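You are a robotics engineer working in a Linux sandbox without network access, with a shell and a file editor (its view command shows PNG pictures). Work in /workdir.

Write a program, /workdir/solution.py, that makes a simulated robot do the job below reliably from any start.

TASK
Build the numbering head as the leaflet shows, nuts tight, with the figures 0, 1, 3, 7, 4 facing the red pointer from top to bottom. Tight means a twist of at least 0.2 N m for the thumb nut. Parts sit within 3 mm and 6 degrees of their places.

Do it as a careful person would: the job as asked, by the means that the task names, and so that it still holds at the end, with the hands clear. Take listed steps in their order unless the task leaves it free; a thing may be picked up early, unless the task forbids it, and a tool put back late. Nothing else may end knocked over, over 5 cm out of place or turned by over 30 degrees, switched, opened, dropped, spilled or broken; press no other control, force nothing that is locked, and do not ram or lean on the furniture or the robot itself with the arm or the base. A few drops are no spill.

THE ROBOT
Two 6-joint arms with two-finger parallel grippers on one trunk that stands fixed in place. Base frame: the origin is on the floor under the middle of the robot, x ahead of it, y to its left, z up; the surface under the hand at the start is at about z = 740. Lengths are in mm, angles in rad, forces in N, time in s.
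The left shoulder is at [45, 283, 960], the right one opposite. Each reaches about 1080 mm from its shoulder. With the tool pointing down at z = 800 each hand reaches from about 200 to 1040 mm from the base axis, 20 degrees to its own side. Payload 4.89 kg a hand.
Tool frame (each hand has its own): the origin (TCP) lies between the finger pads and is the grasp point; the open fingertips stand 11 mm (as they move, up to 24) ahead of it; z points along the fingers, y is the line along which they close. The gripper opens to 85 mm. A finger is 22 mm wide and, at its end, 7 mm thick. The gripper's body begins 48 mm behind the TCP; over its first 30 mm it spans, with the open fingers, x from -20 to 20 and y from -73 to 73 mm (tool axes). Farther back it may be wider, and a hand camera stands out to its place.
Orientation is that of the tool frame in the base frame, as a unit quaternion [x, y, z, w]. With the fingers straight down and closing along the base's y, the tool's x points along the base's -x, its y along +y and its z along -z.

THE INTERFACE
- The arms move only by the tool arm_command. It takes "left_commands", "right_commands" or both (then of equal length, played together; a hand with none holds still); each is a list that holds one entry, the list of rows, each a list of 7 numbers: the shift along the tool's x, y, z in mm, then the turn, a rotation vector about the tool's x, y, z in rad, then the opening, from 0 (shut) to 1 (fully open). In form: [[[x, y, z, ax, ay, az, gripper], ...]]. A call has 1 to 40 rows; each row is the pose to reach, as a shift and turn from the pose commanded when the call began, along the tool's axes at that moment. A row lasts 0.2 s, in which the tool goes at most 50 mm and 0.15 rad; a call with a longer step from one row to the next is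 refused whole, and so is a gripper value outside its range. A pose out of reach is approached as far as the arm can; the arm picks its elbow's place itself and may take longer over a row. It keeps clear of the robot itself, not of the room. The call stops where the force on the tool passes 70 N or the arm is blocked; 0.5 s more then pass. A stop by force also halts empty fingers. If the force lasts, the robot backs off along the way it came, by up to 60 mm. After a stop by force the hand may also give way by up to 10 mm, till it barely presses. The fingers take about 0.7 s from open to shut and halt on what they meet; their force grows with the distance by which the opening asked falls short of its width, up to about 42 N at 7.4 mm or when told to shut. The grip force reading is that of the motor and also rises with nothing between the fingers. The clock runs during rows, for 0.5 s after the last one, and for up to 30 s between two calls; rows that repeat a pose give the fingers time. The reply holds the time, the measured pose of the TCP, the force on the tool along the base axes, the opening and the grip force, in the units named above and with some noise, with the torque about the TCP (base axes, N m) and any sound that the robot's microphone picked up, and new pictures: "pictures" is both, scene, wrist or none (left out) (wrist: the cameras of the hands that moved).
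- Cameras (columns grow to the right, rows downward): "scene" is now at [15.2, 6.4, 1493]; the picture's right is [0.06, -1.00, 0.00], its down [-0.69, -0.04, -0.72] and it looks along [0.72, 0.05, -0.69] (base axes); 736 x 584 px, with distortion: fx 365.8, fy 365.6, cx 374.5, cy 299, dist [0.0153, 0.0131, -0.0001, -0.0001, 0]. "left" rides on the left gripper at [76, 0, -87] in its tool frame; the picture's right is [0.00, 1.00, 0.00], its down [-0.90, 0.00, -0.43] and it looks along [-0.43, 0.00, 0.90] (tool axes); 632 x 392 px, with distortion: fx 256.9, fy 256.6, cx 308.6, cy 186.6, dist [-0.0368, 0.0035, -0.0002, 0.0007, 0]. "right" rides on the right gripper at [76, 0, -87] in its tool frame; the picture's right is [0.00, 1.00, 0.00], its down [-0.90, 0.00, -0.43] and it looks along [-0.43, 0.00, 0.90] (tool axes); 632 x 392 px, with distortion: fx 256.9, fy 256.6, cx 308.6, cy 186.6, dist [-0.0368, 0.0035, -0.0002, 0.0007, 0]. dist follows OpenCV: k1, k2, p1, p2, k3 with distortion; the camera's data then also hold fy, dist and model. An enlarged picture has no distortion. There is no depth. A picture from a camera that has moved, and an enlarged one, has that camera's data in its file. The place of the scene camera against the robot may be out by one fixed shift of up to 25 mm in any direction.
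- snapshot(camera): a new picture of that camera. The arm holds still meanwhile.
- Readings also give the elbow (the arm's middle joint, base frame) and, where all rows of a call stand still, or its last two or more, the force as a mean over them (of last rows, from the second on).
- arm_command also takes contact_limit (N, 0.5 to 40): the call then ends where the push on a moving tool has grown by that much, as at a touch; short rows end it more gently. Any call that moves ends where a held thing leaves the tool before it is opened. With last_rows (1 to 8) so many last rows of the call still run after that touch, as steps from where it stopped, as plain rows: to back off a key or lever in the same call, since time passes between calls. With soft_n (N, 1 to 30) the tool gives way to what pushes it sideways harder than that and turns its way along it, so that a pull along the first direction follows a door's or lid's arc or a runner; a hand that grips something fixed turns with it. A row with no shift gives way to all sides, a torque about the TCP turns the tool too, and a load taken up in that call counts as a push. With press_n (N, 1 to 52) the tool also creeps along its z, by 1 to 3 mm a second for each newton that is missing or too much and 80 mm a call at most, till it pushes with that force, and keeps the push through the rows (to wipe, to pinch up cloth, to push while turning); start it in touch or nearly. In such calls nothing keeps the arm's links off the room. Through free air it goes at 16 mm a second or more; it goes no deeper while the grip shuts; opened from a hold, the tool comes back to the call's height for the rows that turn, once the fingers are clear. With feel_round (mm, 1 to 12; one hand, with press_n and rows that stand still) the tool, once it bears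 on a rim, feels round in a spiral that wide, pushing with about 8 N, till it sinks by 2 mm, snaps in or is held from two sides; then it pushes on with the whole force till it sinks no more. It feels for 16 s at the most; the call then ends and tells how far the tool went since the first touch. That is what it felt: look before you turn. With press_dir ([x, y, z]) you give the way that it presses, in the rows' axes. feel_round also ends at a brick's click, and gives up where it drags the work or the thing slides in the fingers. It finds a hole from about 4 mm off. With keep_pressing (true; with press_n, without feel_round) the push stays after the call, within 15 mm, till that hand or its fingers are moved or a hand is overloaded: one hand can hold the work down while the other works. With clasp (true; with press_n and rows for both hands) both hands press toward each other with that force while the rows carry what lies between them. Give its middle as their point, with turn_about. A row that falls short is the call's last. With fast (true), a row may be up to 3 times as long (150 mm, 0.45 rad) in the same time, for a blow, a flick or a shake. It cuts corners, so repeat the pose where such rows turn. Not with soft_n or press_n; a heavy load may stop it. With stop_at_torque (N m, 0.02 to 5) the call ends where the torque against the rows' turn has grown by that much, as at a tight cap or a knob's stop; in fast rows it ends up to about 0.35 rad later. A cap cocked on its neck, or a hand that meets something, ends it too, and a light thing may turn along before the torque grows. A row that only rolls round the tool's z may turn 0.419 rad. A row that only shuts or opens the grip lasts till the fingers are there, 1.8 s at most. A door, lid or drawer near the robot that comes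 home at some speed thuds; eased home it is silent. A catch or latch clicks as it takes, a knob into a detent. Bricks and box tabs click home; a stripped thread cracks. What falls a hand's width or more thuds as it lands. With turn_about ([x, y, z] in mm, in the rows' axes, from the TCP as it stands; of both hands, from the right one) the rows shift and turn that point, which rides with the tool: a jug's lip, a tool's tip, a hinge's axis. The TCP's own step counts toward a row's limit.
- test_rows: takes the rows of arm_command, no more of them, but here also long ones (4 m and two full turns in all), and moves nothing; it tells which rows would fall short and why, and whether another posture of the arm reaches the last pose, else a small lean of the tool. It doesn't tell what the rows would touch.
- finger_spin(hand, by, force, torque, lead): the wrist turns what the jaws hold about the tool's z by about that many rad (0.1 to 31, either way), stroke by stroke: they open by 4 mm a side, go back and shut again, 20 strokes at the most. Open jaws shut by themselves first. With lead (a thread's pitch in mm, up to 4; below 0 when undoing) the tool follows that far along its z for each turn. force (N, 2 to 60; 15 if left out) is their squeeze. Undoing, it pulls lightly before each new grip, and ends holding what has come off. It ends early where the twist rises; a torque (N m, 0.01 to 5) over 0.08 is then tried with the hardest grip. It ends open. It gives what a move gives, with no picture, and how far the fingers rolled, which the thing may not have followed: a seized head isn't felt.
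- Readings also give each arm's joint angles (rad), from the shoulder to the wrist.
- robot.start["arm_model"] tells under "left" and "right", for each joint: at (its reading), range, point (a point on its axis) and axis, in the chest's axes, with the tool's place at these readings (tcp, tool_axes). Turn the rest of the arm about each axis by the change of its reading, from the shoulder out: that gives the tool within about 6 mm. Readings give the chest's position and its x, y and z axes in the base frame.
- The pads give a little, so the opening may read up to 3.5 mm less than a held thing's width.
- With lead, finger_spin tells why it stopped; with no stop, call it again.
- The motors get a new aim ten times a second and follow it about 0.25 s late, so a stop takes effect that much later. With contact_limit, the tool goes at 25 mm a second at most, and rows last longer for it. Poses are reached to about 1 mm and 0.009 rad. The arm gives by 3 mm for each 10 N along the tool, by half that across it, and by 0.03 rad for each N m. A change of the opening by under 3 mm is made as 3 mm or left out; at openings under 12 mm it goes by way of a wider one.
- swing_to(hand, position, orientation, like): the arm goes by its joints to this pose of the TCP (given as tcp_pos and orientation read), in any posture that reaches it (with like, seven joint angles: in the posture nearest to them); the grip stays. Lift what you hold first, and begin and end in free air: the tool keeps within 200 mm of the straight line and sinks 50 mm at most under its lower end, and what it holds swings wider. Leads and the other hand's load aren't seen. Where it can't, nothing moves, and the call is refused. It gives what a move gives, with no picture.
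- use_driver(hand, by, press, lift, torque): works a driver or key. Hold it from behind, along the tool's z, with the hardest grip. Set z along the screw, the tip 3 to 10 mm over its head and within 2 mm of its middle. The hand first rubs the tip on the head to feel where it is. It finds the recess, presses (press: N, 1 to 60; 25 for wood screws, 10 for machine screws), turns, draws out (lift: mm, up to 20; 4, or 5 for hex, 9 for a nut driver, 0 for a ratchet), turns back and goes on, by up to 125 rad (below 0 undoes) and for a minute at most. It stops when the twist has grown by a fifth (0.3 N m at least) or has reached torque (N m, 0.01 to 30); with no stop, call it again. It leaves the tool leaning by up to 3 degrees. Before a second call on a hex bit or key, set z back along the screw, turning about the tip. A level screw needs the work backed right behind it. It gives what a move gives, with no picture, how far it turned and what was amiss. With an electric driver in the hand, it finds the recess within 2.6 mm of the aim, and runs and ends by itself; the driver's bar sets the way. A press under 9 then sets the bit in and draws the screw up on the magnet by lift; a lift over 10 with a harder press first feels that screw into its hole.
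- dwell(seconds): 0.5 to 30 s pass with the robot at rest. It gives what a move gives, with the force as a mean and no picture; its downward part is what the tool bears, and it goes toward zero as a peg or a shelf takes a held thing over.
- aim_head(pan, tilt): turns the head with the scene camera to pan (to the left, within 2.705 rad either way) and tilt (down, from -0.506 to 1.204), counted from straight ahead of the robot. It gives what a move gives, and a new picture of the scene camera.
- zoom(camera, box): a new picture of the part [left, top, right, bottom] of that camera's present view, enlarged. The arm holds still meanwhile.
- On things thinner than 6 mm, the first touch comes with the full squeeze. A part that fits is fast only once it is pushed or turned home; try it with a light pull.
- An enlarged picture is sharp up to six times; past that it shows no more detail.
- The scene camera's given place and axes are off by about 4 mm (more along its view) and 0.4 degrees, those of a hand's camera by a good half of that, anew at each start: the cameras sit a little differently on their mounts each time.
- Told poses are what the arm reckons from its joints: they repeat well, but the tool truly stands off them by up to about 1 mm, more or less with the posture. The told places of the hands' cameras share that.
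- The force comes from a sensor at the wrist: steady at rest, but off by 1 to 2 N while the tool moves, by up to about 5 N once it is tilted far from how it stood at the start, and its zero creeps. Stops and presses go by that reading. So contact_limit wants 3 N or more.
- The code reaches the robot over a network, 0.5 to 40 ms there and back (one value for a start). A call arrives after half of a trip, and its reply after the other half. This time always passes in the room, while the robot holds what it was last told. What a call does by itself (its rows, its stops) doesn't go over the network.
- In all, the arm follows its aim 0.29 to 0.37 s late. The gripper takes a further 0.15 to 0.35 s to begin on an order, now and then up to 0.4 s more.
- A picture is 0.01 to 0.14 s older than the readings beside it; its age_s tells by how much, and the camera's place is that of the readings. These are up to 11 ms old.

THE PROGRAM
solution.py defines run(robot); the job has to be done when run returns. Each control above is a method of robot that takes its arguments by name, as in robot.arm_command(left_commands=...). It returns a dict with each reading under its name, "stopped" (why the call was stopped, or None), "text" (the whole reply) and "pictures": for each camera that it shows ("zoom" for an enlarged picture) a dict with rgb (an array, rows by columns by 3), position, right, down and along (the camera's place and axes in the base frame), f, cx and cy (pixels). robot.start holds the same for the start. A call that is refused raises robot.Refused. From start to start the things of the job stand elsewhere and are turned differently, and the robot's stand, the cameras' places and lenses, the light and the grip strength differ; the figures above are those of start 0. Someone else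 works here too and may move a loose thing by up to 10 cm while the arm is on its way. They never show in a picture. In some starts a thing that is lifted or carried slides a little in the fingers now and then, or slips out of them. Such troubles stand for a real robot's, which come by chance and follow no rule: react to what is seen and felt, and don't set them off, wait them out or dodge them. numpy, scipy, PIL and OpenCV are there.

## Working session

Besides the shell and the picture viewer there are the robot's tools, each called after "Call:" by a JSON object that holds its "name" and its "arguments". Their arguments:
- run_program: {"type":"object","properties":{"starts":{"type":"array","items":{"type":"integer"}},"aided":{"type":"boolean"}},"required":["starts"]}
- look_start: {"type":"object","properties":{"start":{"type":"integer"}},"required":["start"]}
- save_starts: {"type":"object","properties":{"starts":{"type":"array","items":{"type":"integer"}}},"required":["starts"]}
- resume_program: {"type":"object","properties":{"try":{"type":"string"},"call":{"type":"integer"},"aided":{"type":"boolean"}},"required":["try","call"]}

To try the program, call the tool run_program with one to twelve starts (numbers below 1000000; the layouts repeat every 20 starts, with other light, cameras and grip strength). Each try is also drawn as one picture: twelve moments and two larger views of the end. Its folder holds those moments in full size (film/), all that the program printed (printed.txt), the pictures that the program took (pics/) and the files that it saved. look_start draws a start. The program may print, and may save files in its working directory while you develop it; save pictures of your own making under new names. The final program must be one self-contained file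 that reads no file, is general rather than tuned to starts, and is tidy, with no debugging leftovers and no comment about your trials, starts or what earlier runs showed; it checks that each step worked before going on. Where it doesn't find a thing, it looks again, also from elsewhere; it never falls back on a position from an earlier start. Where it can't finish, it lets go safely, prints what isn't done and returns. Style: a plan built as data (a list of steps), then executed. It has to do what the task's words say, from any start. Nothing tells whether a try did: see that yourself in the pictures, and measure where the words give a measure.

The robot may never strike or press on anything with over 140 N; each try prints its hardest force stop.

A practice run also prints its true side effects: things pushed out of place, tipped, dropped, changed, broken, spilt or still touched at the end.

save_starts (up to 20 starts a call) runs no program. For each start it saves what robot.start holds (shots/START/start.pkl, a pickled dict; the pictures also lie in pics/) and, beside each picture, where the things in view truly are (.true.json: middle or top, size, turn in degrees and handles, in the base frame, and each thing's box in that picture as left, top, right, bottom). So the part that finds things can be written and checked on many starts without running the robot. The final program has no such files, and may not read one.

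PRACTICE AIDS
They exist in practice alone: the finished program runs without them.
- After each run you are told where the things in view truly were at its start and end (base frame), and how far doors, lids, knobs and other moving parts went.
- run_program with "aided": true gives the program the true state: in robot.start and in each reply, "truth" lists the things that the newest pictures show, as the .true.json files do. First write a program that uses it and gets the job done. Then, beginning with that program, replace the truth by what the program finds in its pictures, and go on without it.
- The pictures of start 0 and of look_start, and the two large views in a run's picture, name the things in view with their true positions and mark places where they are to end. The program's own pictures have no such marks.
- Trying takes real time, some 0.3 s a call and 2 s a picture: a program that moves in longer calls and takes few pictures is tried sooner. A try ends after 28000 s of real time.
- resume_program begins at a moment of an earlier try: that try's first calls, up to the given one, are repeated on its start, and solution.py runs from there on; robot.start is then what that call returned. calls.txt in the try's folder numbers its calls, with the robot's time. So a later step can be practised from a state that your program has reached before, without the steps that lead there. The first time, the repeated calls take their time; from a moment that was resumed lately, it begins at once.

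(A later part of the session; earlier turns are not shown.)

```bash
cd /workdir && cat dev/p7_bench.py
```

```text
# ---------------------------------------------------------------- the workbench and what is on it

FAIR_FIT, GOOD_FIT, SURE_FIT, CLEAR_FIT = 0.33, 0.42, 0.54, 0.62
ROUTE_GAP, WALL_GAP = 15.0, 22.0
CARRY_Z = TABLE_Z + 38
ON_THE_TABLE = (5, 5, 2, 0.02, 0.02, 0.1)
ANYHOW = (5, 5, 2, 0.1, 0.1, 0.1)


@dataclass(frozen=True)
class Seat:
    """Where a part belongs: on which posts, how high over the plate, and with which figure in front."""
    shape: Shape
    posts: tuple
    level: float
    figure: int = 0

    def on(self, base):
        spot = base.place([np.mean([POSTS[post][0] for post in self.posts]), 0, BASE.height / 2 + POST_HEIGHT])
        return standing(self.shape, spot, PLATE_Z + self.level, base.yaw - self.figure * FIGURE_STEP)


def surroundings(thing, margin):
    """Points around a thing, for choosing a picture's box."""
    return np.vstack([thing.corners() + margin * heading(angle) for angle in np.arange(4) * np.pi / 2])


def upright_pose(arm, spot, z):
    """The tool straight down over the spot, with its roll in the middle of its range."""
    pose = np.array([spot[0], spot[1], z, 0.0, 0.0])
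    pose[3] = arm.posture(pose)[0]
    return pose


class Bench:
    """Keeps track of where things are, and moves the hands among them."""

    def __init__(self, robot):
        self.controls = Controls(robot)
        self.arms = [Arm(self.controls, side) for side in ("left", "right")]
        self.head, self.head_shift, self.lined_up = None, np.zeros(3), False
        self.map = self.table = self.leaflet = self.base = self.board = self.stand = None
        self.loose, self.filled, self.blocked_grips = [], [], []

    def posts(self):
        return [Seat(POST, (post,), 0).on(self.base) for post in POSTS]

    def mounted(self):
        return [seat.on(self.base) for seat in self.filled]

    def to_mount(self, shape):
        return COUNTS[shape] - sum(seat.shape is shape for seat in self.filled)

    def missing(self, shape):
        return self.to_mount(shape) - sum(thing.shape is shape for thing in self.loose)

    def assembly(self):
        return self.posts() + self.mounted()

    def holders(self):
        """The things that parts lie on, each before the one that it stands on."""
        things = [self.base]
        if self.board:
            things += [standing(RAIL, self.board.centre, TABLE_Z + BOARD.height, self.board.yaw), self.board]
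        if self.stand:
            things += [self.stand]
        return things

    def obstacles(self, near=None, leave_out=None):
        """Points on all things, or those near a place, in groups; leave_out is what the fingers are to meet."""
        def skin(things):
            return [thing.place(thing.shape.skin) for thing in things
                    if leave_out is None or thing.shape is not leave_out.shape
                    or norm(thing.centre - leave_out.centre) > 4]

        if self.base is None:
            return []
        peg = [standing(PEG, self.stand.centre, TABLE_Z + STAND.height)] if self.stand else []
        groups = skin([self.leaflet] + self.holders() + peg + self.loose) + [np.vstack(skin(self.assembly()))]
        if near is not None:
            groups = [points[norm((points - near)[:, :2], axis=1) < 110 + 2 * (points[:, 2] - TABLE_Z)]
                      for points in groups]
        return [points for points in groups if len(points)]

    def floor_under(self, point):
        under = [thing for thing in self.holders() + self.mounted() + self.loose
                 if np.all(abs(thing.local(point))[:2] < thing.shape.outline.max(axis=0) + 3)]
        return max([TABLE_Z] + [thing.top for thing in under if thing.top < point[2]])

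    def settled(self, thing, eye):
        """The thing moved along the line of sight to where something bears it."""
        sight = (thing.centre - eye) / (thing.centre - eye)[2]
        for floor in [holder.top for holder in self.holders()] + [TABLE_Z]:
            centre = thing.centre + sight * (floor - thing.bottom)
            if abs(self.floor_under(centre) - floor) < 2:
                break
        return levelled(Thing(thing.shape, centre, thing.axes))

    def likely(self, eye, thing):
        """From 1 down to 0 for a loose part that would be on a post, in the air or sunk into what bears it.

        A ring seen edge-on doesn't count either, since any straight rim looks like that.
        """
        edge_on = thing.shape is RING and abs(unit(thing.local(eye))[2]) < 0.2
        if edge_on or min(thing.distance(post) for post in self.posts()) < 10:
            return 0.0
        corners = thing.corners()
        lowest = thing.centre if thing.is_flat else corners[corners[:, 2].argmin()]
        floors = [self.floor_under(point) for point in (thing.centre, lowest + 3 * UP)] + [TABLE_Z] * (not thing.is_flat)
        return np.exp(-(max(0.0, min(abs(thing.bottom - floor) for floor in floors) - 2) / 4) ** 2)

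    # Moving the hands.

    def ways(self, arm, held, start, goal):
        """Corner poses of ways to the goal: straight, then low over the table for a part, then over the posts."""
        def over(pose, height):
            return shifted(pose, UP * max(0.0, height - underside(pose, arm.opening, held)))

        back = (start - goal)[:3] * [1, 1, 0]
        if norm(back) < 40:
            yield [start, goal]
        for height in (CARRY_Z, CARRY_Z + 25) if held is not None else ():
            for short in (0, 60, 110):
                if short < norm(back):
                    near = over(shifted(goal, short * unit(back)), height)
                    crossing = path_through([over(start, height), over(shifted(near, -500 * UP), height)])
                    yield [start, over(start, height), *(over(pose, height) for pose in crossing), near, goal]
        for extra, inward in ((20, 0), (20, 80), (80, 80), (80, 200), (170, 200)):
            up, down = over(start, TIP_Z + extra), over(goal, TIP_Z + extra)
            yield [start, up, arm.drawn_in(up, inward), arm.drawn_in(down, inward), down, goal]

    def route(self, arm, goal):
        """The first way that keeps well clear of everything, or else the one that comes nearest to that."""
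        start, obstacles, tried = arm.pose, self.obstacles(), []
        sunk = arm.held and replace(arm.held, centre=arm.held.centre - arm.held.shape.slide * UP @ arm.axes)

        def gaps(poses):
            return np.array([arm.gaps(pose, obstacles, arm.opening, sunk).min() for pose in poses])

        ends = gaps([start, goal])
        for way in self.ways(arm, sunk, start, goal):
            path = path_through([start] + [arm.drawn_in(pose) for pose in path_through(way)]) or [goal]
            from_ends = norm(np.array(path)[:, None, :3] - [start[:3], goal[:3]], axis=-1)
            wanted, found = np.minimum(ROUTE_GAP, np.min(ends + 0.15 * from_ends, axis=1)), gaps(path)
            if np.all(found > wanted - 1):
                return path
            if found.min() > min(*ends, 4) - 1:
                tried.append((np.min(found - wanted), path))
        if not tried:
            raise Trouble(f"no free way for the {arm.side} hand")
        return max(tried, key=lambda entry: entry[0])[1]

    def park(self, arm):
        if not arm.is_parked:
            arm.follow(self.route(arm, arm.drawn_in(arm.home)))

    def fly(self, arm, goal):
        for other in self.arms:
            if other is not arm:
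                self.park(other)
        goal = arm.drawn_in(arm.unwound(goal))
        if norm(goal[:3] - arm.position) > 2 or norm(goal[3:] - arm.pose[3:]) > 0.02:
            arm.follow(self.route(arm, goal))

    # Looking with the head.

    def head_view(self, points):
        if self.head is None:
            self.head = self.controls.call("aim_head", pan=0.0, tilt=0.7)["pictures"]["scene"]
        picture = self.controls.zoom("scene", View(self.head, self.head["position"] + self.head_shift), points)
        return View(picture, picture["position"] + self.head_shift)

    def head_views(self):
        for arm in self.arms:
            self.park(arm)
        return [self.head_view(np.array([[x, y, z] for x, z in ((540, TABLE_Z), (1180, TABLE_Z), (1000, 900))
                                         for y in (middle - 270, middle + 270)])) for middle in (-500, 0, 500)]

    def survey(self):
        """Finds all that is on the table with the head camera."""
        self.find_parts(self.find_fixtures())

    def find_fixtures(self):
        """Finds the table, the leaflet and the base with the head camera; returns its map."""
        table_map = TableMap([self.head_views()])
        self.table, self.leaflet = table_map.table, table_map.leaflet()
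        for arm in self.arms:
            arm.bound = np.max(arm.sign * GRID[self.table][:, 1]) - WALL_GAP
        table_map.hide(self.leaflet.corners())
        self.find_base(table_map.base())
        return table_map

    def fit_base(self, view, spot, yaws, span, rise, seats=()):
        """The base near the spot, about rise at most off its height; a part may be at each of the seats."""
        def fit(near, yaws, span, apart):
            sight = (near.centre - view.eye) / (near.centre - view.eye)[2]
            guesses = [standing(near.shape, near.centre + sight * (floor - near.bottom), floor, yaw)
                       for floor in TABLE_Z + np.unique(np.outer([-1, 1], np.arange(0, rise / 4, apart)))
                       for yaw in yaws]
            return measure(view, guesses, span, (5, 5, rise / 8, 0.003, 0.003, 0.05),
                           likely=lambda base: np.exp(-((base.bottom - TABLE_Z) / rise) ** 2))

        base = standing(BASE if self.to_mount(CHEEK) else STACKED_BASE, spot, yaw=yaws[0])
        for seat in (*self.filled, *seats):
            view.hide(seat.on(base).corners() - UP)
        base, quality = fit(base, yaws, span, 16)
        if quality < CLEAR_FIT:
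            closer = fit(base, base.yaw + np.arange(-3, 4) * 0.035, 8, 7)
            base, quality = max((base, quality), closer, key=lambda entry: entry[1])
        note("base", base, quality)
        return base if quality > GOOD_FIT else None

    def find_base(self, spot):
        rough = [standing(BASE, spot), standing(POST, spot, PLATE_Z)]
        view = self.head_view(np.vstack([surroundings(thing, 45) for thing in rough]))
        base = self.lined_up and self.fit_base(view, self.base.centre, [self.base.yaw], 6, 4)
        if not base:
            view.cover[:] = 0
            yaws = np.arange(48) * np.pi / 24 + (self.base.yaw if self.base else 0)
            base = self.fit_base(view, spot, yaws, 25, 6 if self.lined_up else 120)
        if not base:
            raise Trouble("the base isn't seen clearly")
        self.base = base

    def find_parts(self, table_map):
        for thing in self.assembly():
            table_map.hide(thing.corners())
        sightings = [(thing, eye) for thing, eye in table_map.parts(self.base) if self.to_mount(thing.shape)]
        self.find_holders([thing for thing, _ in sightings])
        hidden, self.loose = [thing for thing in self.loose if not table_map.shows(thing)], []
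        seen = [self.settled(thing, eye) for thing, eye in sightings]
        self.loose = seen + [old for old in hidden if all(old.distance(new) > 25 for new in seen)]
        self.map = table_map
        note("survey", self.base, self.leaflet, self.board, *self.loose)

    def find_holders(self, parts):
        """The rings' board lies under a row of them, the peg stand under the sleeve."""
        rings = [thing for thing in parts if thing.shape is RING]
        rows = [[ring for ring in rings if abs(np.cross(unit(b.centre - a.centre), ring.centre - a.centre)[2]) < 6]
                for a, b in combinations(rings, 2)]
        row = sorted(max(rows, key=len, default=[]), key=lambda ring: ring.centre[0])
        if len(row) >= (5 if self.board else 3):
            middle = (row[0].centre + row[-1].centre) / 2
            self.board = standing(BOARD, middle, yaw=bearing(row[-1].centre - row[0].centre))
        for thing in parts:
            if thing.shape is RING and self.board:
                thing.axes = self.board.axes
            if thing.shape is SLEEVE and self.stand is None:
                self.stand = standing(STAND, thing.centre)

    # Looking with the hands.

    def sweep(self):
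        """Looks for the parts from both hands, from many places over the table."""
        cameras = [[], []]
        for arm, views in zip(self.arms, cameras):
            for x, y in ((680, 450), (680, 250), (680, 60), (830, 60), (830, 250), (830, 450)):
                self.fly(arm, np.array([x, arm.sign * y, 980, 0, 0]))
                views.append(arm.view(GRID[self.table] + TABLE_Z * UP))
        table_map = TableMap(cameras, self.table)
        table_map.hide(surroundings(self.leaflet, 8))
        self.find_parts(table_map)

    def find_fallen(self, shape):
        """Looks closely for a part: among look-alikes, where its colour is unaccounted for, and round the posts."""
        alike = [thing for thing in self.loose if thing.shape.colour == shape.colour]
        for thing in alike:
            self.map.hide(surroundings(thing, 5))
        spots = self.map.patches(shape.colour) + [self.base.place([x, y, 0]) for x in (-35, 30) for y in (-30, 30)]
        mistaken = [thing for thing in alike if self.missing(thing.shape) < 0]
        for thing in mistaken + [standing(shape, spot) for spot in spots]:
            if self.missing(shape) > 0:
                self.look_from_above(thing)

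    def look_from_above(self, thing):
        """Measures a loose part from high up; near the base, from the side that isn't hidden by the posts."""
        arm = min(self.arms, key=lambda arm: norm(arm.shoulder - thing.centre))
        pose = upright_pose(arm, thing.centre, TIP_Z + 45)
        if thing.distance(self.base) < 120:
            pose[3] += np.clip(wrap(bearing(self.base.centre - thing.centre) - pose[3]), -2.7, 2.7)
        arm.set_opening(FULL_OPENING)
        self.fly(arm, pose)
        return self.look_at(arm, thing, 35)

    def base_view(self, arm, margin):
        return arm.view(np.vstack([surroundings(thing, margin) for thing in [self.base] + self.posts()]))

    def sees_base(self, arm, span=8, seats=()):
        """Measures the base anew; tells whether it is near where it was."""
        yaws = self.base.yaw + np.array([0, -span, span]) / 150
        base = self.fit_base(self.base_view(arm, span), self.base.centre, yaws, span, 4, seats)
        self.base = base or self.base
        return base is not None

    def look_at_base(self, arm, span=8):
        if not self.sees_base(arm, span):
            raise Trouble("the base isn't where it was")

    def line_up_cameras(self):
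        """Finds how far each camera sits off its told place, from views of the base."""
        from_head = self.base
        for arm in sorted(self.arms, key=lambda arm: norm(arm.shoulder - from_head.centre)):
            rows, tips = [], []
            for offset in (0.0, -1.4, 1.4):
                pose = arm.drawn_in(np.array([*self.base.centre[:2], TIP_Z + 50, 0, 0]))
                pose[3] = arm.posture(pose)[0] + offset
                self.fly(arm, pose)
                span, turns = (40, np.arange(4) * np.pi / 2) if self.base is from_head else (10, np.zeros(1))
                base = self.fit_base(self.base_view(arm, span), self.base.centre, self.base.yaw + turns, span, 30)
                if base:
                    self.base = base
                    rows.append(np.hstack([np.eye(3)[:, :2], arm.axes]))
                    tips.append(base.place([MIDWAY, 0, BASE.height / 2 + POST_HEIGHT]) - TIP_Z * UP)
            if len(rows) < 2:
                raise Trouble(f"the {arm.side} hand's camera doesn't see the base")
            error = np.linalg.lstsq(np.vstack(rows), np.concatenate(tips), rcond=None)[0][2:]
            note("eye error", error)
            arm.eye = arm.eye - error
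            self.base.centre = self.base.centre - rows[-1][:, 2:] @ error
        self.head_shift = self.head_shift + self.base.centre - from_head.centre
        self.lined_up = True
        note("head shift", self.head_shift)

    def look_at(self, arm, thing, span):
        """Measures a loose part near where it was last seen, whichever way it lies; None if it isn't there."""
        self.loose = [other for other in self.loose if other is not thing]
        floors = {self.floor_under(thing.centre + out * span * heading(angle) + 200 * UP)
                  for angle in np.arange(8) * np.pi / 4 for out in (0, 0.7)}
        kinds = [(shape, floor) for shape in ((RING, NUT) if thing.shape in (RING, NUT) else (thing.shape,))
                 for floor in floors]
        turns = {DISC: (0, -0.21, 0.21), CHEEK: (0, -0.1, 0.1)}.get(thing.shape, (0,))
        guesses = [thing] + [lying(shape, thing.centre, floor, turn(more * UP) @ thing.axes)
                             for shape, floor in kinds for more in turns]
        view = arm.view(np.vstack([surroundings(guess, span + 3) for guess in guesses]))
        for other in self.assembly() + [other for other in self.loose if other.distance(thing) > 25]:
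            view.hide(other.corners() + UP)
        likely = partial(self.likely, view.eye)
        found, quality = measure(view, guesses, span, ON_THE_TABLE if thing.is_flat else ANYHOW, likely=likely)
        if quality < CLEAR_FIT:
            guesses = [lying(shape, thing.centre, floor, axes) for shape, floor in kinds for axes in ways_to_lie(shape)]
            fallen, its_quality = measure(view, guesses, span, ANYHOW, likely=likely)
            note("plain", found, quality, "any", fallen, its_quality)
            if its_quality - 0.04 > quality:
                found, quality = fallen, its_quality - 0.04
        found = levelled(figures_on_top(view, found) if found.shape is DISC else found)
        note("part", found, quality, view)
        if quality < GOOD_FIT:
            return None
        if found.shape is RING and self.board and found.is_flat and abs(found.bottom - RAIL_Z) < 3:
            aside = self.board.local(found.centre)[1]
            self.board.centre = self.board.place([0, aside if abs(aside) < 15 else 0, 0])
        self.loose = [other for other in self.loose if other.distance(found) > 12] + [found]
        return found

    def look_in_hand(self, arm):
        """Measures how the part sits between the fingers."""
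        expected = arm.from_tool(arm.held)
        guesses = [Thing(expected.shape, expected.centre - slide * UP, turn(lean * arm.axes[:, 1]) @ expected.axes)
                   for slide in np.arange(0, expected.shape.slide + 1, 7.5) for lean in (0, -0.12, 0.12)]
        view = arm.view(np.vstack([surroundings(guess, 10) for guess in guesses]), past_gripper=False)
        found, quality = measure(view, guesses, 6, (3, 0.5, 2, 0.005, 0.1, 0.01), arm.axes, arm.axes.T[::2])
        note("held", arm.to_tool(found), quality, arm.held)
        if quality < FAIR_FIT:
            raise Trouble(f"the {expected.shape.name} isn't seen in the fingers")
        arm.held = arm.to_tool(found)

    def look_at_seat(self, arm, seat, least):
        """The part that is at its seat or held up over it; None if there is none."""
        expected, fits = seat.on(self.base), []
        turns = np.arange(-1, 2) * 0.21 if seat.shape is DISC else [0]
        for span in (3, TIP_Z + 2 - expected.bottom):
            guesses = [Thing(seat.shape, expected.centre + rise * UP, turn(more * UP) @ expected.axes)
                       for rise in np.arange(0, span, 2.0) for more in turns]
            view = arm.view(np.vstack([surroundings(guess, 10) for guess in (guesses[0], guesses[-1])]))
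            fits.append((*measure(view, guesses, 0.1, (0.6, 0.6, 3, 0.02, 0.02, 0.1)), view))
            note("seat", *fits[-1][:2], expected)
            if fits[-1][1] > CLEAR_FIT:
                break
        found, quality, view = max(fits, key=lambda fit: fit[1])
        if quality < least:
            return None
        return read_disc(view, found) if seat.shape is DISC else found
```

```bash
cd /workdir && cat dev/p8_plan.py dev/debug_tail.py dev/drop_tail.py dev/brief.py
```

```text
# ---------------------------------------------------------------- choosing grasps

TILTS, MOST_TILT = np.arange(-5, 6) * np.pi / 20, 0.87
GRIPS = {RING: (0, 6), DISC: (0, 7), NUT: (2, 7), CHEEK: (0, 4), SLEEVE: (30, 20), POST: (0, 12)}
LEAST_GAP, WIDE_GAP = 1.5, 12.0
ENGAGED_Z = 840.0
DETOUR = 40.0
DRAG, TWELVE_WAYS = 45.0, np.arange(12) * np.pi / 6


@dataclass
class Grasp:
    arm: Arm
    pose: np.ndarray
    opening: float
    direct: bool = True


def crowding(gaps):
    """A price for coming near to things."""
    return np.inf if gaps.min() < LEAST_GAP else np.sum(np.maximum(WIDE_GAP - gaps, 0) ** 2) / WIDE_GAP


def grip_yaws(part):
    """The tool's yaws at which the part can be gripped and then tilted upright.

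    A disc that lies on its face is taken by its corners, so that it will stand on a side half way.
    """
    if not part.is_flat and part.shape is not CHEEK:
        return bearing(part.axes[:, 2]) + np.array([0, np.pi])
    count = part.shape.faces or 24
    return part.yaw + np.arange(count) * 2 * np.pi / count + (np.pi / 2 if part.shape is DISC and part.lean < 1 else 0)


def grip_poses(bench, part, yaw, off_centre):
    """Poses that put the pads on the part as far as the floor allows, or less; each with its price."""
    (level, deepest), width = GRIPS[part.shape], part.shape.width
    middle = part.place([off_centre, 0, level * abs(part.axes[2, 2])])
    floor = max(bench.floor_under(middle + sign * (width / 2 + 4) * heading(yaw + np.pi / 2)) for sign in (1, -1))
    room = middle[2] - floor - 1.8
    for tilt in TILTS:
        cos, sin = np.cos(tilt), abs(np.sin(tilt))
        inset = min(PAD_HALF_WIDTH, max(room / (cos + sin), PAD_HALF_WIDTH - 25 * sin))
        depth, aside = min(deepest, (room - inset * sin) / cos), np.sign(tilt) * (PAD_HALF_WIDTH - inset)
        pose = np.array([*middle, yaw, tilt])
        for price, x, z in [(0, aside, depth)] + [(20, x, min(depth, 2)) for x in (-8, aside, 8)]:
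            if z >= 0 and (PAD_HALF_WIDTH - np.sign(tilt) * x) * sin + z * cos < room + 0.1:
                price += 15 * abs(tilt) + 2 * max(0.0, 3 - z) + 0.4 * abs(off_centre)
                yield price, shifted(pose, -tool_axes(pose) @ [x, 0, fingertip(width) - z])


def grasps(bench, part):
    """Ways to grip the part that are within reach, the plainest first, each with its price."""
    places = (0, -15, 15, -30, 30) if part.shape is CHEEK else (0,)
    poses = [entry for yaw in grip_yaws(part) for place in places for entry in grip_poses(bench, part, yaw, place)]
    found = []
    for arm in bench.arms:
        now = arm.pose
        for price, pose in poses:
            turned = np.hypot(wrap(pose[3] - now[3]), pose[4] - now[4])
            price += 25 * sum(norm(pose[:3] - old[:3]) < 25 and abs(np.sin(pose[3] - old[3])) < 0.5
                              for old in bench.blocked_grips)
            found.append((price + 0.5 * turned + 3 * (turned > 0.1) + norm(pose[:3] - now[:3]) / 150, arm, pose))
    for price, arm, pose in sorted(found, key=lambda entry: entry[0]):
        if arm.reaches(pose) and arm.reaches(shifted(pose, 40 * UP)):
            yield price, arm, arm.unwound(pose)


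def choose_grasp(bench, part, price_after):
    """The best grasp, or None; price_after(arm, pose) rates what has to follow it."""
    obstacles, best, least = bench.obstacles(part.centre, leave_out=part), None, np.inf
    for price, arm, pose in grasps(bench, part):
        if price >= least:
            break
        shut = arm.gaps(pose, obstacles, part.shape.width)
        options = []
        for play, dearer in ((18, 0), (10, 3)) if price + crowding(shut) < least else ():
            opening = part.shape.width + play
            gaps = [shut] + [arm.gaps(shifted(pose, rise * UP), obstacles, opening) for rise in (0, 20, 40)]
            options.append((price + dearer + crowding(np.min(gaps, axis=0)), opening))
        total, opening = min(options, default=(np.inf, 0))
        if total < least and total + (after := price_after(arm, pose)) < least:
            least, best = total + after, Grasp(arm, pose, opening, after < DETOUR)
    return best


def drag_shifts(bench, part, obstacles):
    """Shifts that take the part away from what is round it and towards the arms, the best first."""
    walls = np.vstack([points[points[:, 2] > part.bottom + 2] for points in obstacles] + [np.zeros(3)])

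    def price(shift):
        rooms = [norm((walls[:, None] - part.corners()[::3] - share * shift)[..., :2], axis=-1).min()
                 for share in (0.3, 0.6, 1)]
        return 0.1 * min(norm(part.centre + shift - arm.shoulder) for arm in bench.arms) - np.minimum(rooms, 25).sum()

    return sorted((DRAG * heading(angle) for angle in TWELVE_WAYS), key=price)


def choose_drag(bench, part):
    """An arm, its pose with the shut fingertips on the part, and a shift that draws the part into the open."""
    obstacles = bench.obstacles(part.centre, leave_out=part)
    uphill = max(part.corners(), key=lambda corner: corner[2]) - part.centre
    for shift in drag_shifts(bench, part, obstacles)[:4] if part.bottom < PLATE_Z + 3 else ():
        spot, choices = part.centre + (0.2 * part.shape.width * unit(shift) if part.is_flat else 0.6 * uphill), []
        for arm, yaw, tilt in product(bench.arms, TWELVE_WAYS, (0.0, -0.45, 0.45, -0.9, 0.9)):
            pose = np.array([*spot[:2], part.top, yaw, tilt])
            pose = shifted(pose, -tool_axes(pose) @ [np.sign(tilt) * PAD_HALF_WIDTH, 0, fingertip(0)])
            stations = [shifted(pose, way) for way in (0, shift / 2, shift, 30 * UP)]
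            if all(arm.reaches(station) for station in stations):
                gaps = np.min([arm.gaps(station, obstacles, 0) for station in stations], axis=0)
                choices.append((crowding(gaps) + 5 * abs(tilt) + norm(pose[:3] - arm.position) / 150, arm, pose))
        least, arm, pose = min(choices, key=lambda choice: choice[0], default=(np.inf, None, None))
        if least < np.inf:
            return arm, arm.unwound(pose), shift
    raise Trouble(f"no way to get at the {part.shape.name}")


def resting_tilt(held):
    """The tilt at which the held part can be put down, and the quarter turns it then is from upright."""
    tilt = np.arctan2(-held.axes[0, 2], -held.axes[2, 2])
    if not held.shape.one_way_up:
        tilt = wrap(2 * tilt) / 2
    quarters = np.ceil((abs(tilt) - MOST_TILT) / (np.pi / 2))
    return tilt - np.sign(tilt) * quarters * np.pi / 2, int(quarters)


def put_poses(arm, held, target, yaw, any_way=False):
    """Poses that bring the held part to the target, those nearest to that yaw first."""
    tilt = resting_tilt(held)[0]
    if any_way or not held.shape.faces:
        yaws = yaw + np.arange(16) * np.pi / 8
    else:
        first = target.yaw - bearing(tool_axes([0, 0, 0, 0, tilt]) @ held.axes[:, 0])
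        yaws = [first] if held.shape is DISC else [first, first + np.pi]
    poses = [np.array([0, 0, 0, turned, tilt]) for turned in yaws]
    poses = [arm.unwound(shifted(pose, target.centre - tool_axes(pose) @ held.centre)) for pose in poses]
    return sorted(poses, key=lambda pose: abs(pose[3] - yaw))


def choose_put(arm, held, poses, yaw, obstacles, stations, leeway=0.0):
    """The price of the best of the poses, and that pose; the hand has to be free at its stations(pose)."""
    best, least = None, np.inf
    for pose in poses:
        price, on_the_way = 0.5 * abs(pose[3] - yaw), stations(pose)
        if price < least and all(arm.reaches(station, leeway) for station in on_the_way):
            gaps = [arm.gaps(station, obstacles, held.shape.width + 12) for station in on_the_way]
            price += crowding(np.min(gaps + [arm.gaps(on_the_way[0], obstacles, held.shape.width)], axis=0) + leeway)
            if price < least:
                best, least = pose, price
    return least, best


def choose_threading(bench, arm, held, seat, yaw, obstacles, leeway=0.0):
    """The price and pose of the best way to bring the held part down the post to its seat."""
    if resting_tilt(held)[1]:
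        return np.inf, None
    target = seat.on(bench.base)
    rises = np.linspace(max(0.0, ENGAGED_Z - target.bottom), TIP_Z + 15 - target.bottom, 3)
    price, pose = choose_put(arm, held, put_poses(arm, held, target, yaw), yaw, obstacles,
                             lambda pose: [shifted(pose, rise * UP) for rise in rises], leeway)
    if pose is not None and seat.shape is DISC:
        price += 0.3 * (lowest_free(arm, pose, DISC.width, obstacles, rises[0], step=8)[2] - pose[2])
    return price, pose


def lowest_free(arm, pose, width, obstacles, rise, step=2):
    """The pose raised, by rise at most, so that the hand is free there and all the way up."""
    while rise > 0:
        lower = shifted(pose, max(0.0, rise - step) * UP)
        if not arm.reaches(lower) or min(arm.gaps(lower, obstacles, w).min() for w in (width, width + 12)) < 2.7:
            break
        rise = max(0.0, rise - step)
    return shifted(pose, rise * UP)


def free_spots(bench):
    """Empty places on the table, the roomiest and easiest to reach for both hands first."""
    free = bench.table.astype(np.uint8)
    cells = np.round((np.vstack(bench.obstacles()) - GRID[0, 0])[:, :2] / CELL).astype(int)
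    free[tuple(np.clip(cells, 0, np.array(free.shape) - 1).T)] = 0
    room = (cv2.distanceTransform(free, cv2.DIST_L2, 5) * CELL)[::12, ::12]
    spots = GRID[::12, ::12]
    beyond = sum(np.maximum(norm((spots - arm.shoulder)[..., :2], axis=-1) - 860, 0) for arm in bench.arms)
    price = 0.3 * beyond - np.minimum(room, 100) + 0.02 * norm(spots - bench.base.centre * [1, 1, 0], axis=-1)
    return spots[room > 55][np.argsort(price[room > 55])]


def choose_rest(bench, arm):
    """A pose that puts the held part on a free place of the table, from where it can be taken on."""
    held, (tilt, quarters) = arm.held, resting_tilt(arm.held)
    level = np.array([*-tool_axes([0, 0, 0, 0, tilt]) @ held.centre, 0, tilt])
    height = TABLE_Z - min(underside(level, arm.opening, held), underside(level, arm.opening) - 2)
    choices = []
    for spot in free_spots(bench)[:100]:
        target = Thing(held.shape, spot + height * UP)

        def stations(pose):
            mirrored = [*(pose[:3] + 2 * (target.centre - pose[:3]) * [1, 1, 0] + 5 * UP), pose[3], -pose[4]]
            return [pose, shifted(pose, 40 * UP)] + [np.array(mirrored)] * bool(quarters)

        poses = put_poses(arm, held, target, arm.pose[3], any_way=True)
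        price, pose = choose_put(arm, held, poses, arm.pose[3], bench.obstacles(spot), stations)
        if pose is not None:
            choices.append((price + 0.5 * len(choices), pose))
        if len(choices) == 6:
            break
    if not choices:
        raise Trouble(f"no free place for the {held.shape.name}")
    return min(choices, key=lambda entry: entry[0])[1]




# ---- development logging
np.set_printoptions(precision=2, suppress=True, linewidth=250)
_D = dict(calls=0, robot=None, t=0, n=0)
_call0, _measure0 = Controls.call, measure
def _call(self, control, **a):
    _D['calls'] += 1
    r = _call0(self, control, **a)
    _D['t'] = r.get('t', _D['t'])
    if r.get('stopped'): note('stopped', control, r['stopped'][:70])
    snd = [l for l in r['text'].split('\n') if 'sound' in l or 'microphone' in l]
    if snd: note('SOUND', snd)
    return r
Controls.call = _call
def measure(view, guesses, span, slack, *a, **k):
    thing, q = _measure0(view, guesses, span, slack, *a, **k)
    _D['last'] = (view, thing, q)
    return thing, q
def _fmt(x):
    if isinstance(x, Thing):
        return '%s%s y%.1f a%s' % (x.shape.name.split()[-1], x.centre.round(2), np.degrees(x.yaw), np.degrees(x.axes[:2, 2]).round(1))
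    if isinstance(x, float): return '%.2f' % x
    if isinstance(x, str) and '\n' in x:
        return str([l for l in x.split('\n') if not l.startswith(('left_', 'right_', 'chest', 'head', 't:')) and 'joints allow' not in l])
    return str(x)
def note(*a):
    if isinstance(a[-1], View):
        _D['last'] = (a[-1], a[1], a[2]); a = a[:-1]
        if a[2] < 0.65 or not a[1].is_flat or a[1].lean > 1:
            import pickle
            v = _D['last'][0]
            pickle.dump(dict(rgb=v.rgb, eye=v.eye, axes=v.axes, f=v.f, middle=v.middle, cover=v.cover.astype(np.float16), name=a[1].shape.name, centre=a[1].centre, taxes=a[1].axes), open('view_%03d.pkl' % _D['calls'], 'wb'))
    if a[0] == 'STEP':
        import resource, time
        a = a + ('| %dMB %ds' % (resource.getrusage(resource.RUSAGE_SELF).ru_maxrss / 1024, time.process_time()),) if 'away' in a[1] else a
    with open('log.txt', 'a') as f: f.write('%d t%.0f ' % (_D['calls'], _D['t']) + ' '.join(map(_fmt, a)) + '\n')
    if a[0] in ('base', 'calibration', 'part', 'held', 'seat') and 'last' in _D:
        view, thing, q = _D['last']
        im = view.rgb.copy(); im[view.cover > 0] = (im[view.cover > 0] * 0.7 + np.array([0, 0, 70])).astype(np.uint8)
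        pts, px, _ = seen_edges(view, thing)
        for p in px[view.shows(pts)]: cv2.circle(im, (int(round(p[0] * 16)), int(round(p[1] * 16))), 12, (255, 0, 255), -1, cv2.LINE_AA, 4)
        cv2.putText(im, '%d %s %.2f' % (_D['calls'], a[0], q), (3, 380), 0, 0.7, (255, 255, 0), 2)
        cv2.imwrite('fit_%03d_%s.jpg' % (_D['calls'], a[0]), im[..., ::-1])


# ---- fault injection: lets go of parts in mid-carry
_rng = np.random.RandomState()
_left = {}
_thread0 = Job.thread
def _thread(self, arm, seat):
    if _left.setdefault(seat, DROPS.get(seat.shape.name, 0)) > 0:
        _left[seat] -= 1
        bench = self.bench
        pose = self.threading_pose(arm, seat)
        goal = shifted(pose, (TIP_Z - PLATE_Z - seat.level + 25 + seat.shape.slide) * UP + 30 * heading(pose[3]))
        for other in bench.arms:
            if other is not arm: bench.park(other)
        path = bench.route(arm, arm.drawn_in(arm.unwound(goal)))
        k = _rng.randint(int(FROM * len(path)), len(path))
        if k > 3: arm.follow(path[:k - 3])
        poses = path[max(0, k - 3):k + 5]; first = min(k, 2) if k > 3 else max(0, k - 1)
        position, axes = arm.position, arm.axes
        rows = [[float(v) for v in (*((p[:3] - position) @ axes), *Rotation.from_matrix(axes.T @ tool_axes(p)).as_rotvec(), 0 if i < first else (seat.shape.width + 5) / 85)] for i, p in enumerate(poses + [poses[-1]] * 2)]
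        note('DROP', seat.shape.name, k, len(path), path[k])
        bench.controls.call('arm_command', **{arm.side + '_commands': [rows]})
        arm.asked_opening = seat.shape.width + 5; arm.held = None
        raise Trouble('let go on purpose')
    _thread0(self, arm, seat)
Job.thread = _thread
_plan0 = make_plan
def make_plan():
    return [s for i, s in enumerate(_plan0()) if KEEP is None or i in KEEP]
import sys,re,glob
for d in sys.argv[1:]:
    print('==',d); cur=None; out=[]
    for l in open(d+'/log.txt'):
        w=l.split()
        if len(w)<3: continue
        k=w[2]; n=lambda: [float(x) for x in re.findall(r'-?\d+\.\d*',l.split(k,1)[1])]
        if k=='STEP': out.append('\n%s %s %s:'%(w[0],w[1],' '.join(w[3:]).replace('put on the ','').replace('figure ','')[:14]))
        elif k=='grasp': g=n(); last='%s(%.1f,%.2f)%s'%(w[3][0].upper(),g[3],g[4],'' if w[-1]=='True' else '*')
        elif k=='part': out.append('p%s'%w[-1][1:])
        elif k=='plain': out.append('ANY')
        elif k=='grip': g=n(); out.append('%s g%.1f f%.0f'%(last if 'last' in dir() else '',g[3],g[6]))
        elif k=='held':
            a=re.findall(r'\[([^\]]*)\]',l); c1,a1,c0,a0=[[float(x) for x in s.split()] for s in a]; q=re.search(r'\] (\d\.\d+) ',l).group(1)
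            out.append('h%s d%.1f/%.1f/%.0f'%(q[1:],c1[0]-c0[0],c1[2]-c0[2],a1[0]-a0[0]))
        elif k=='lowered': g=n(); out.append('drop%.0f'%g[3])
        elif k=='felt': out.append('FELT%.0f'%n()[2])
        elif k=='seat':
            a=re.findall(r'\[([^\]]*)\]',l); c1,a1,c0,a0=[[float(x) for x in s.split()] for s in a]; q=re.search(r'\] (\d\.\d+) ',l).group(1); y=[float(x) for x in re.findall(r' y(-?\d+\.\d)',l)]
            out.append('s%s z%.1f'%(q[1:],c1[2]-c0[2])+(' y%.1f'%((y[0]-y[1]+18)%36-18) if 'disc' in l else ''))
        elif k=='base': 
            if float(w[-1])<0.65: out.append('b%s'%w[-1][1:])
        elif k=='TROUBLE': out.append('<<%s %s>>'%(w[0],' '.join(w[3:])[:60]))
        elif k=='SOUND': out.append('SOUND')
        elif k=='rest': out.append('REST')
        elif k=='spin': out.append('spin%s'%re.search(r'rolled: (\d+)',l).group(1))
    print(' '.join(out))
```

```bash
cd /workdir && python3 dev/brief.py runs/034_start5 | cut -c1-900; python3 dev/brief.py runs/034_start9 | cut -c1-600
```

```text
== runs/034_start5

0 t0 find the base : 
27 t67 bring the base: 
27 t67 ring under 4: p.94 p.92 R(0.1,0.00) g26.0 f0 <<37 let go on purpose>> p.90 p.92 p.85 R(2.0,0.00) g25.2 f0 h.74 d-0.1/0.3/0 drop42 s.74 z0.2 
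72 t166 disc with 4: p.96 p.97 L(-0.8,-0.63) g46.8 f1 <<86 let go on purpose>> p.90 p.98 L(-1.3,-0.63) g46.8 f2 h.97 d-0.3/-0.0/-0 drop1 s.81 z0.4 y0.2 
110 t252 ring under 7: p.93 p.92 R(0.1,0.00) g26.0 f-0 <<122 let go on purpose>> p.92 p.90 R(0.1,0.00) g26.0 f-0 h.79 d-0.2/0.5/1 drop28 s.69 z-0.0 
147 t321 disc with 7: p.89 p.94 R(0.8,0.00) g46.8 f-0 <<156 let go on purpose>> p.89 p.93 R(0.3,0.00) g46.8 f0 h.88 d-0.2/-0.0/0 drop22 s.77 z0.2 y0.2 
182 t388 ring under 3: p.94 ANY p.00 <<187 the spacer ring isn't where it was>> p.91 p.89 R(0.1,0.00) g26.0 f0 <<203 let go on purpose>> p.89 p.88 R(0.1,0.00) g26.0 f0 h.78 d-0.4/0.2/1 drop10 s.72 z-0.2 
228 t470 disc with 3: p.92 p.94 R(0.9,0.16) g46.8 f0 <<237 let go on purpose>> p.92 ANY p.11 <<249 the figure disc isn't where it was>> p.88 p.91 L(-1.7,0.16) g46.8 f-0 h.89 d-0.2/0.4/-0 drop1 s.75 z0.2 y-0.2 
274 t554 ring under 1: ANY p.17 <<280 the spacer ring isn't where it was>> p.90 p.89 R(0.1,0.00) g26.0 f0 <<295 let go on purpose>> p.92 ANY p.00 <<307 the spacer ring isn't where it was>> p.90 p.89 R(0.1,0.00) g26.0 f-0 h.79 d-0.5/0.5/1 drop6 s.73 z0.2 
331 t660 disc with 1: p.83 p.92 L(-0.1,0.00) g46.8 f-0 <<343 let go on purpose>> ANY p.82 p.99 R(-2.4,0.16) g47.2 f-0 h.93 d0.5/0.2/0 drop28 FELT0 s.86 z0.2 y2.0 
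370 t745 ring under 0: p.92 ANY p.00 <<376 the spacer ring isn't where it was>> p.93 ANY p.00 <<387 the spacer ring isn't where it was>> p.92 ANY p.00 <<398 the spacer ring isn't where it was>> ANY p.20 <<407 the spacer ring isn't where it was>> p.93 ANY p.00 <<418 the spacer ring isn't where it was>> p.92 ANY p.00 <<429 the spacer ring isn't where it was>> p.93 ANY p.00 <<440 the spacer ring isn't where it was>>
== runs/034_start9

0 t0 find the base : 
27 t68 bring the base: 
27 t68 ring under 4: p.90 p.90 R(0.0,0.00) g25.9 f0 <<38 let go on purpose>> p.91 p.88 R(1.3,0.00) g25.6 f1 h.79 d-0.1/0.6/0 drop76 s.72 z0.2 
64 t132 disc with 4: p.95 p.96 L(-0.6,0.63) g46.8 f0 <<76 let go on purpose>> ANY p.89 p.98 L(-1.5,0.00) g48.8 f0 h.83 d0.3/-0.1/1 drop1 s.83 z-0.1 y0.5 
99 t220 ring under 7: p.90 p.87 R(0.0,0.00) g25.9 f0 <<111 let go on purpose>> p.94 p.93 R(-2.1,0.00) g23.9 f1 h.78 d-0.2/0.0/0 drop22 s.75 z-0.5 
137 t287 disc with 7: p.92 p.94 L(0.5,0.16) g46.8 f0 <<149 let go on purpose>> p.86 p.86 L(-0.0,-0.16) g46.8 f-0 h.83 d-0.3/-0.0/-0 drop19 s.72 z0.1 y1.1 
173 t363 ring under 3: p.88 p.87 R(0.0,0.00) g25.9 f0 <<185 let go on purpose>> ANY p.00 <<196 the spacer ring isn't where it was>> p.88 p.89 R(0.1,0.16) g25.9 f2 h.84 d-0.4/0.7/0 drop10 s.73 z0.6 
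220 t461 disc with 3: p.89 p.89 L(-0.3,-0.16) g46.8 f-0 <<233 let go on purpose>> p.90 p.93 L(-0.7,0.16) g46.8 f0 h.90 d-0.2/0.0/-0 drop2 s.77 z-0.2 y0.8 
258 t531 ring under 1: p.92 p.91 R(1.1,0.63) g24.5 f3 <<270 let go on purpose>> p.89 p.84 R(1.3,0.63) g25.9 f4 h.88 d0.1/-0.3/0 drop14 s.65 z-0.2 
296 t597 disc with 1: p.88 p.91 L(0.0,0.00) g46.8 f1 <<309 let go on purpose>> p.89 p.93 L(0.2,0.00) g46.8 f0 h.85 d0.1/-0.1/0 drop0 s.73 z-0.1 y0.1 
334 t659 ring under 0: ANY p.22 <<339 the spacer ring isn't where it was>> ANY p.00 <<348 the spacer ring isn't where it was>> ANY p.00 <<357 the spacer ring isn't where it was>> ANY p.00 <<366 the spacer ring isn't where it was>> ANY p.27 <<375 the spacer ring isn't where it was>> ANY p.00 <<384 the spacer ring isn't where it was>> ANY p.21 <<393 the spacer ring isn't where it was>>
```

```bash
cd /workdir && awk '$1>=180 && $1<=203' runs/034_start5/log.txt | cut -c1-420; echo ....; awk '$1>=366 && $1<=388' runs/034_start5/log.txt | cut -c1-420; echo; echo START9; awk '$1>=296 && $1<=350' runs/034_start9/log.txt | cut -c1-420
```

```text
181 t388 base base[ 747.44 -114.05  748.93] y-85.8 a[ 0.2 -0. ] 0.82
182 t388 seat disc[ 748.98 -128.39  787.72] y22.4 a[ 0.2 -0.2] 0.77 disc[ 748.83 -128.1   787.5 ] y22.2 a[0. 0.]
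182 t388 read 0.7552728 0.31565857 0.4043404
182 t388 STEP put on the ring under figure 3
182 t388 grasp right [ 811.33 -212.07  765.33    1.95    0.  ] 44 True
185 t394 part ring[ 810.4  -211.56  742.23] y6.6 a[0. 0.] 0.94
185 t394 grasp right [ 810.4  -211.56  765.33    1.95    0.  ] 44 True
187 t396 plain nut[ 804.02 -217.93  747.  ] y6.6 a[0. 0.] 0.00 any nut[ 804.03 -217.92  753.  ] y-100.0 a[ -9.9 -56.4] 0.00
187 t396 part nut[ 804.02 -217.93  747.  ] y6.6 a[0. 0.] 0.00
187 t396 TROUBLE the spacer ring isn't where it was
193 t406 base base[ 747.5  -114.22  748.98] y-85.5 a[-0.3  0.1] 0.75
193 t406 survey base[ 747.5  -114.22  748.98] y-85.5 a[-0.3  0.1] leaflet[1002.75  -53.66  872.16] y2.9 a[-50.8  -2.5] board[ 808.41 -357.53  744.  ] y6.5 a[0. 0.] disc[808.46  69.16 746.5 ] y21.0 a[0. 0.] disc[880.42 209.15 746.5 ] y12.9 a[0. 0.] disc[879.43  -6.84 746.5 ] y-2.3 a[0. 0.] ring[ 868.48 -350.81  758.5 ] y6.5 a[0. 0.] ring[ 928.64 -343.94  758.5 ] y6.5 a[0. 0.] ring[ 811.37 -212.08  742.5 ] y6.5 a[0. 0.
193 t406 grasp right [ 868.48 -350.81  776.03    0.11    0.  ] 44 True
196 t418 part ring[ 866.26 -350.81  758.43] y6.5 a[0. 0.] 0.91
196 t418 grasp right [ 866.26 -350.81  775.96    0.11    0.  ] 44 True
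198 t420 part ring[ 866.27 -350.99  758.59] y6.3 a[0. 0.] 0.89
198 t420 grasp right [ 866.27 -350.99  776.12    0.11    0.  ] 44 True
200 t424 grip [-0.37 -0.21 -0.92] 26.00 [0.0, 0.5, 0.2]
202 t426 DROP spacer ring 4 16 [ 866.1  -351.    912.55    0.11    0.  ]
203 t429 TROUBLE let go on purpose
....
369 t745 base base[ 747.75 -114.3   749.1 ] y-85.7 a[0.1 0.1] 0.94
370 t745 seat disc[ 749.27 -128.46  823.72] y-119.7 a[0.1 0.1] 0.86 disc[ 749.05 -128.01  823.5 ] y-121.7 a[0. 0.]
370 t745 read 0.79681313 0.32635716 0.37199676
370 t745 STEP put on the ring under figure 0
370 t745 grasp right [ 811.34 -212.    765.33    1.95    0.  ] 44 True
374 t758 part ring[ 810.2  -211.96  742.31] y6.5 a[0. 0.] 0.92
374 t758 grasp right [ 810.2  -211.96  765.33    1.95    0.  ] 44 True
376 t760 plain nut[ 803.84 -218.33  747.  ] y6.5 a[0. 0.] 0.00 any nut[ 803.84 -218.32  753.  ] y-100.0 a[ -9.9 -56.4] 0.00
376 t760 part nut[ 803.84 -218.33  747.  ] y6.5 a[0. 0.] 0.00
376 t760 TROUBLE the spacer ring isn't where it was
382 t770 base base[ 747.67 -114.23  748.92] y-85.4 a[-0.3  0.1] 0.74
382 t770 survey base[ 747.67 -114.23  748.92] y-85.4 a[-0.3  0.1] leaflet[1002.75  -53.66  872.16] y2.9 a[-50.8  -2.5] board[ 808.39 -357.37  744.  ] y6.5 a[0. 0.] disc[808.52  69.21 746.5 ] y20.9 a[0. 0.] ring[ 811.41 -211.97  742.5 ] y6.5 a[0. 0.] nut[1022.39 -322.72  747.  ] y-0.4 a[0. 0.] nut[ 873.63 -528.85  747.  ] y-0.2 a[0. 0.] sleeve[ 829.22 -260.09  795.  ] y-5.5 a[0. 0.] cheek[ 692.37 -241.7   744.  ] y53.
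382 t770 grasp right [ 811.41 -211.97  765.33    1.95    0.  ] 44 True
385 t780 part ring[ 810.13 -211.86  742.44] y6.6 a[0. 0.] 0.93
385 t780 grasp right [ 810.13 -211.86  765.33    1.95    0.  ] 44 True
387 t782 plain nut[ 803.79 -218.2   747.  ] y6.6 a[0. 0.] 0.00 any nut[ 803.79 -218.2   753.  ] y-100.0 a[ -9.9 -56.4] 0.00
387 t782 part nut[ 803.79 -218.2   747.  ] y6.6 a[0. 0.] 0.00
387 t782 TROUBLE the spacer ring isn't where it was

START9
296 t597 seat ring[711.85  77.01 814.32] y4.8 a[-0.1 -0. ] 0.65 ring[711.82  76.78 814.5 ] y4.6 a[0. 0.]
296 t597 STEP put on the disc with figure 1
296 t597 grasp left [797.6  183.85 763.14   0.07   0.  ] 64.80 True
302 t612 read 0.8114047 0.3257617 0.41492224
302 t612 part disc[796.66 183.05 746.45] y18.6 a[0. 0.] 0.88
302 t612 grasp left [796.66 183.05 763.14   0.01   0.  ] 64.80 True
304 t614 read 0.79449046 0.3222017 0.47900963
304 t614 part disc[796.74 182.97 746.41] y18.5 a[0. 0.] 0.91
304 t614 grasp left [796.74 182.97 763.14   0.01   0.  ] 64.80 True
306 t618 grip [-0.14 -0.17  0.46] 46.80 [-0.2, -0.2, 0.8]
308 t620 DROP figure disc 5 19 [786.64 163.7  801.69  -0.54  -0.  ]
309 t623 TROUBLE let go on purpose
315 t630 base base[698.15  75.78 748.98] y4.6 a[ 0.1 -0. ] 0.79
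315 t630 survey base[698.15  75.78 748.98] y4.6 a[ 0.1 -0. ] leaflet[1026.81  134.    872.16] y0.0 a[-50.8   0. ] board[ 889.35 -136.65  744.  ] y1.9 a[0. 0.] disc[906.07 135.84 746.5 ] y14.1 a[0. 0.] disc[789.95 169.07 746.5 ] y-2.9 a[0. 0.] nut[ 675.58 -268.48  747.  ] y0.3 a[0. 0.] nut[ 785.21 -317.52  747.  ] y0.2 a[0. 0.] ring[862.27 -79.52 742.5 ] y1.9 a[0. 0.] sleeve[857.7  -33.01 795.  ] y0.4 a[0. 0.] cheek[7
315 t630 grasp left [789.95 169.07 763.14   0.26   0.  ] 64.80 True
319 t641 read 0.81596553 0.32658422 0.4146253
319 t641 part disc[789.02 168.65 746.51] y-5.4 a[0. 0.] 0.89
319 t641 grasp left [789.02 168.65 763.14   0.22   0.  ] 64.80 True
321 t642 read 0.7963436 0.32598186 0.4713077
321 t642 part disc[788.95 168.29 746.43] y-5.5 a[0. 0.] 0.93
321 t642 grasp left [788.95 168.29 763.14   0.22   0.  ] 64.80 True
323 t646 grip [ 0.35 -0.39  0.16] 46.80 [-0.9, 0.9, 0.2]
326 t651 base base[697.49  75.47 748.87] y4.5 a[ 0.1 -0.1] 0.89
327 t651 held disc[ 0.28 -0.04 16.77] y-162.2 a[ 0.1 -0.2] 0.85 disc[ 0.21  0.   16.86] y-162.3 a[ 0.1 -0.2]
329 t653 over [-0.06  0.09 58.43]
330 t656 lowered 817.03 [ 0.14 -0.01  0.03] [-0.2, 0.3, 0.0]
333 t659 base base[697.33  75.31 748.97] y4.6 a[ 0.1 -0. ] 0.86
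334 t659 seat disc[711.73  76.42 823.37] y-31.3 a[0.1 0.1] 0.73 disc[711.4   76.39 823.5 ] y-31.4 a[0. 0.]
334 t659 read 0.6999842 0.28027675 0.37941873
334 t659 STEP put on the ring under figure 0
334 t659 grasp right [862.27 -79.52 765.33  -1.54   0.  ] 44 True
339 t675 plain nut[843.27 -71.52 747.  ] y1.9 a[0. 0.] 0.00 any ring[846.77 -96.53 753.08] y-105.9 a[-15.6 -52.3] 0.26
339 t675 part ring[846.77 -96.53 753.08] y-105.9 a[-15.6 -52.3] 0.22
339 t675 TROUBLE the spacer ring isn't where it was
345 t690 base base[698.17  75.78 748.97] y4.6 a[ 0.1 -0. ] 0.78
345 t690 survey base[698.17  75.78 748.97] y4.6 a[ 0.1 -0. ] leaflet[1026.81  134.    872.16] y0.0 a[-50.8   0. ] board[ 889.35 -136.65  744.  ] y1.9 a[0. 0.] disc[906.2  135.81 746.5 ] y14.3 a[0. 0.] nut[ 675.48 -268.33  747.  ] y0.3 a[0. 0.] nut[ 785.09 -317.37  747.  ] y0.2 a[0. 0.] ring[862.35 -79.56 742.5 ] y1.9 a[0. 0.] sleeve[857.87 -33.02 795.  ] y-4.0 a[0. 0.] cheek[755.16 -25.83 744.  ] y1.8 a[0. 0.]
345 t690 grasp right [862.35 -79.56 765.33  -1.54   0.  ] 44 True
348 t702 plain nut[845.35 -66.56 757.  ] y1.9 a[0. 0.] 0.00 any ring[857.48 -89.49 762.34] y-104.8 a[-18.2 -51.7] 0.01
348 t702 part nut[845.35 -66.56 757.  ] y1.9 a[0. 0.] 0.00
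348 t702 TROUBLE the spacer ring isn't where it was
```

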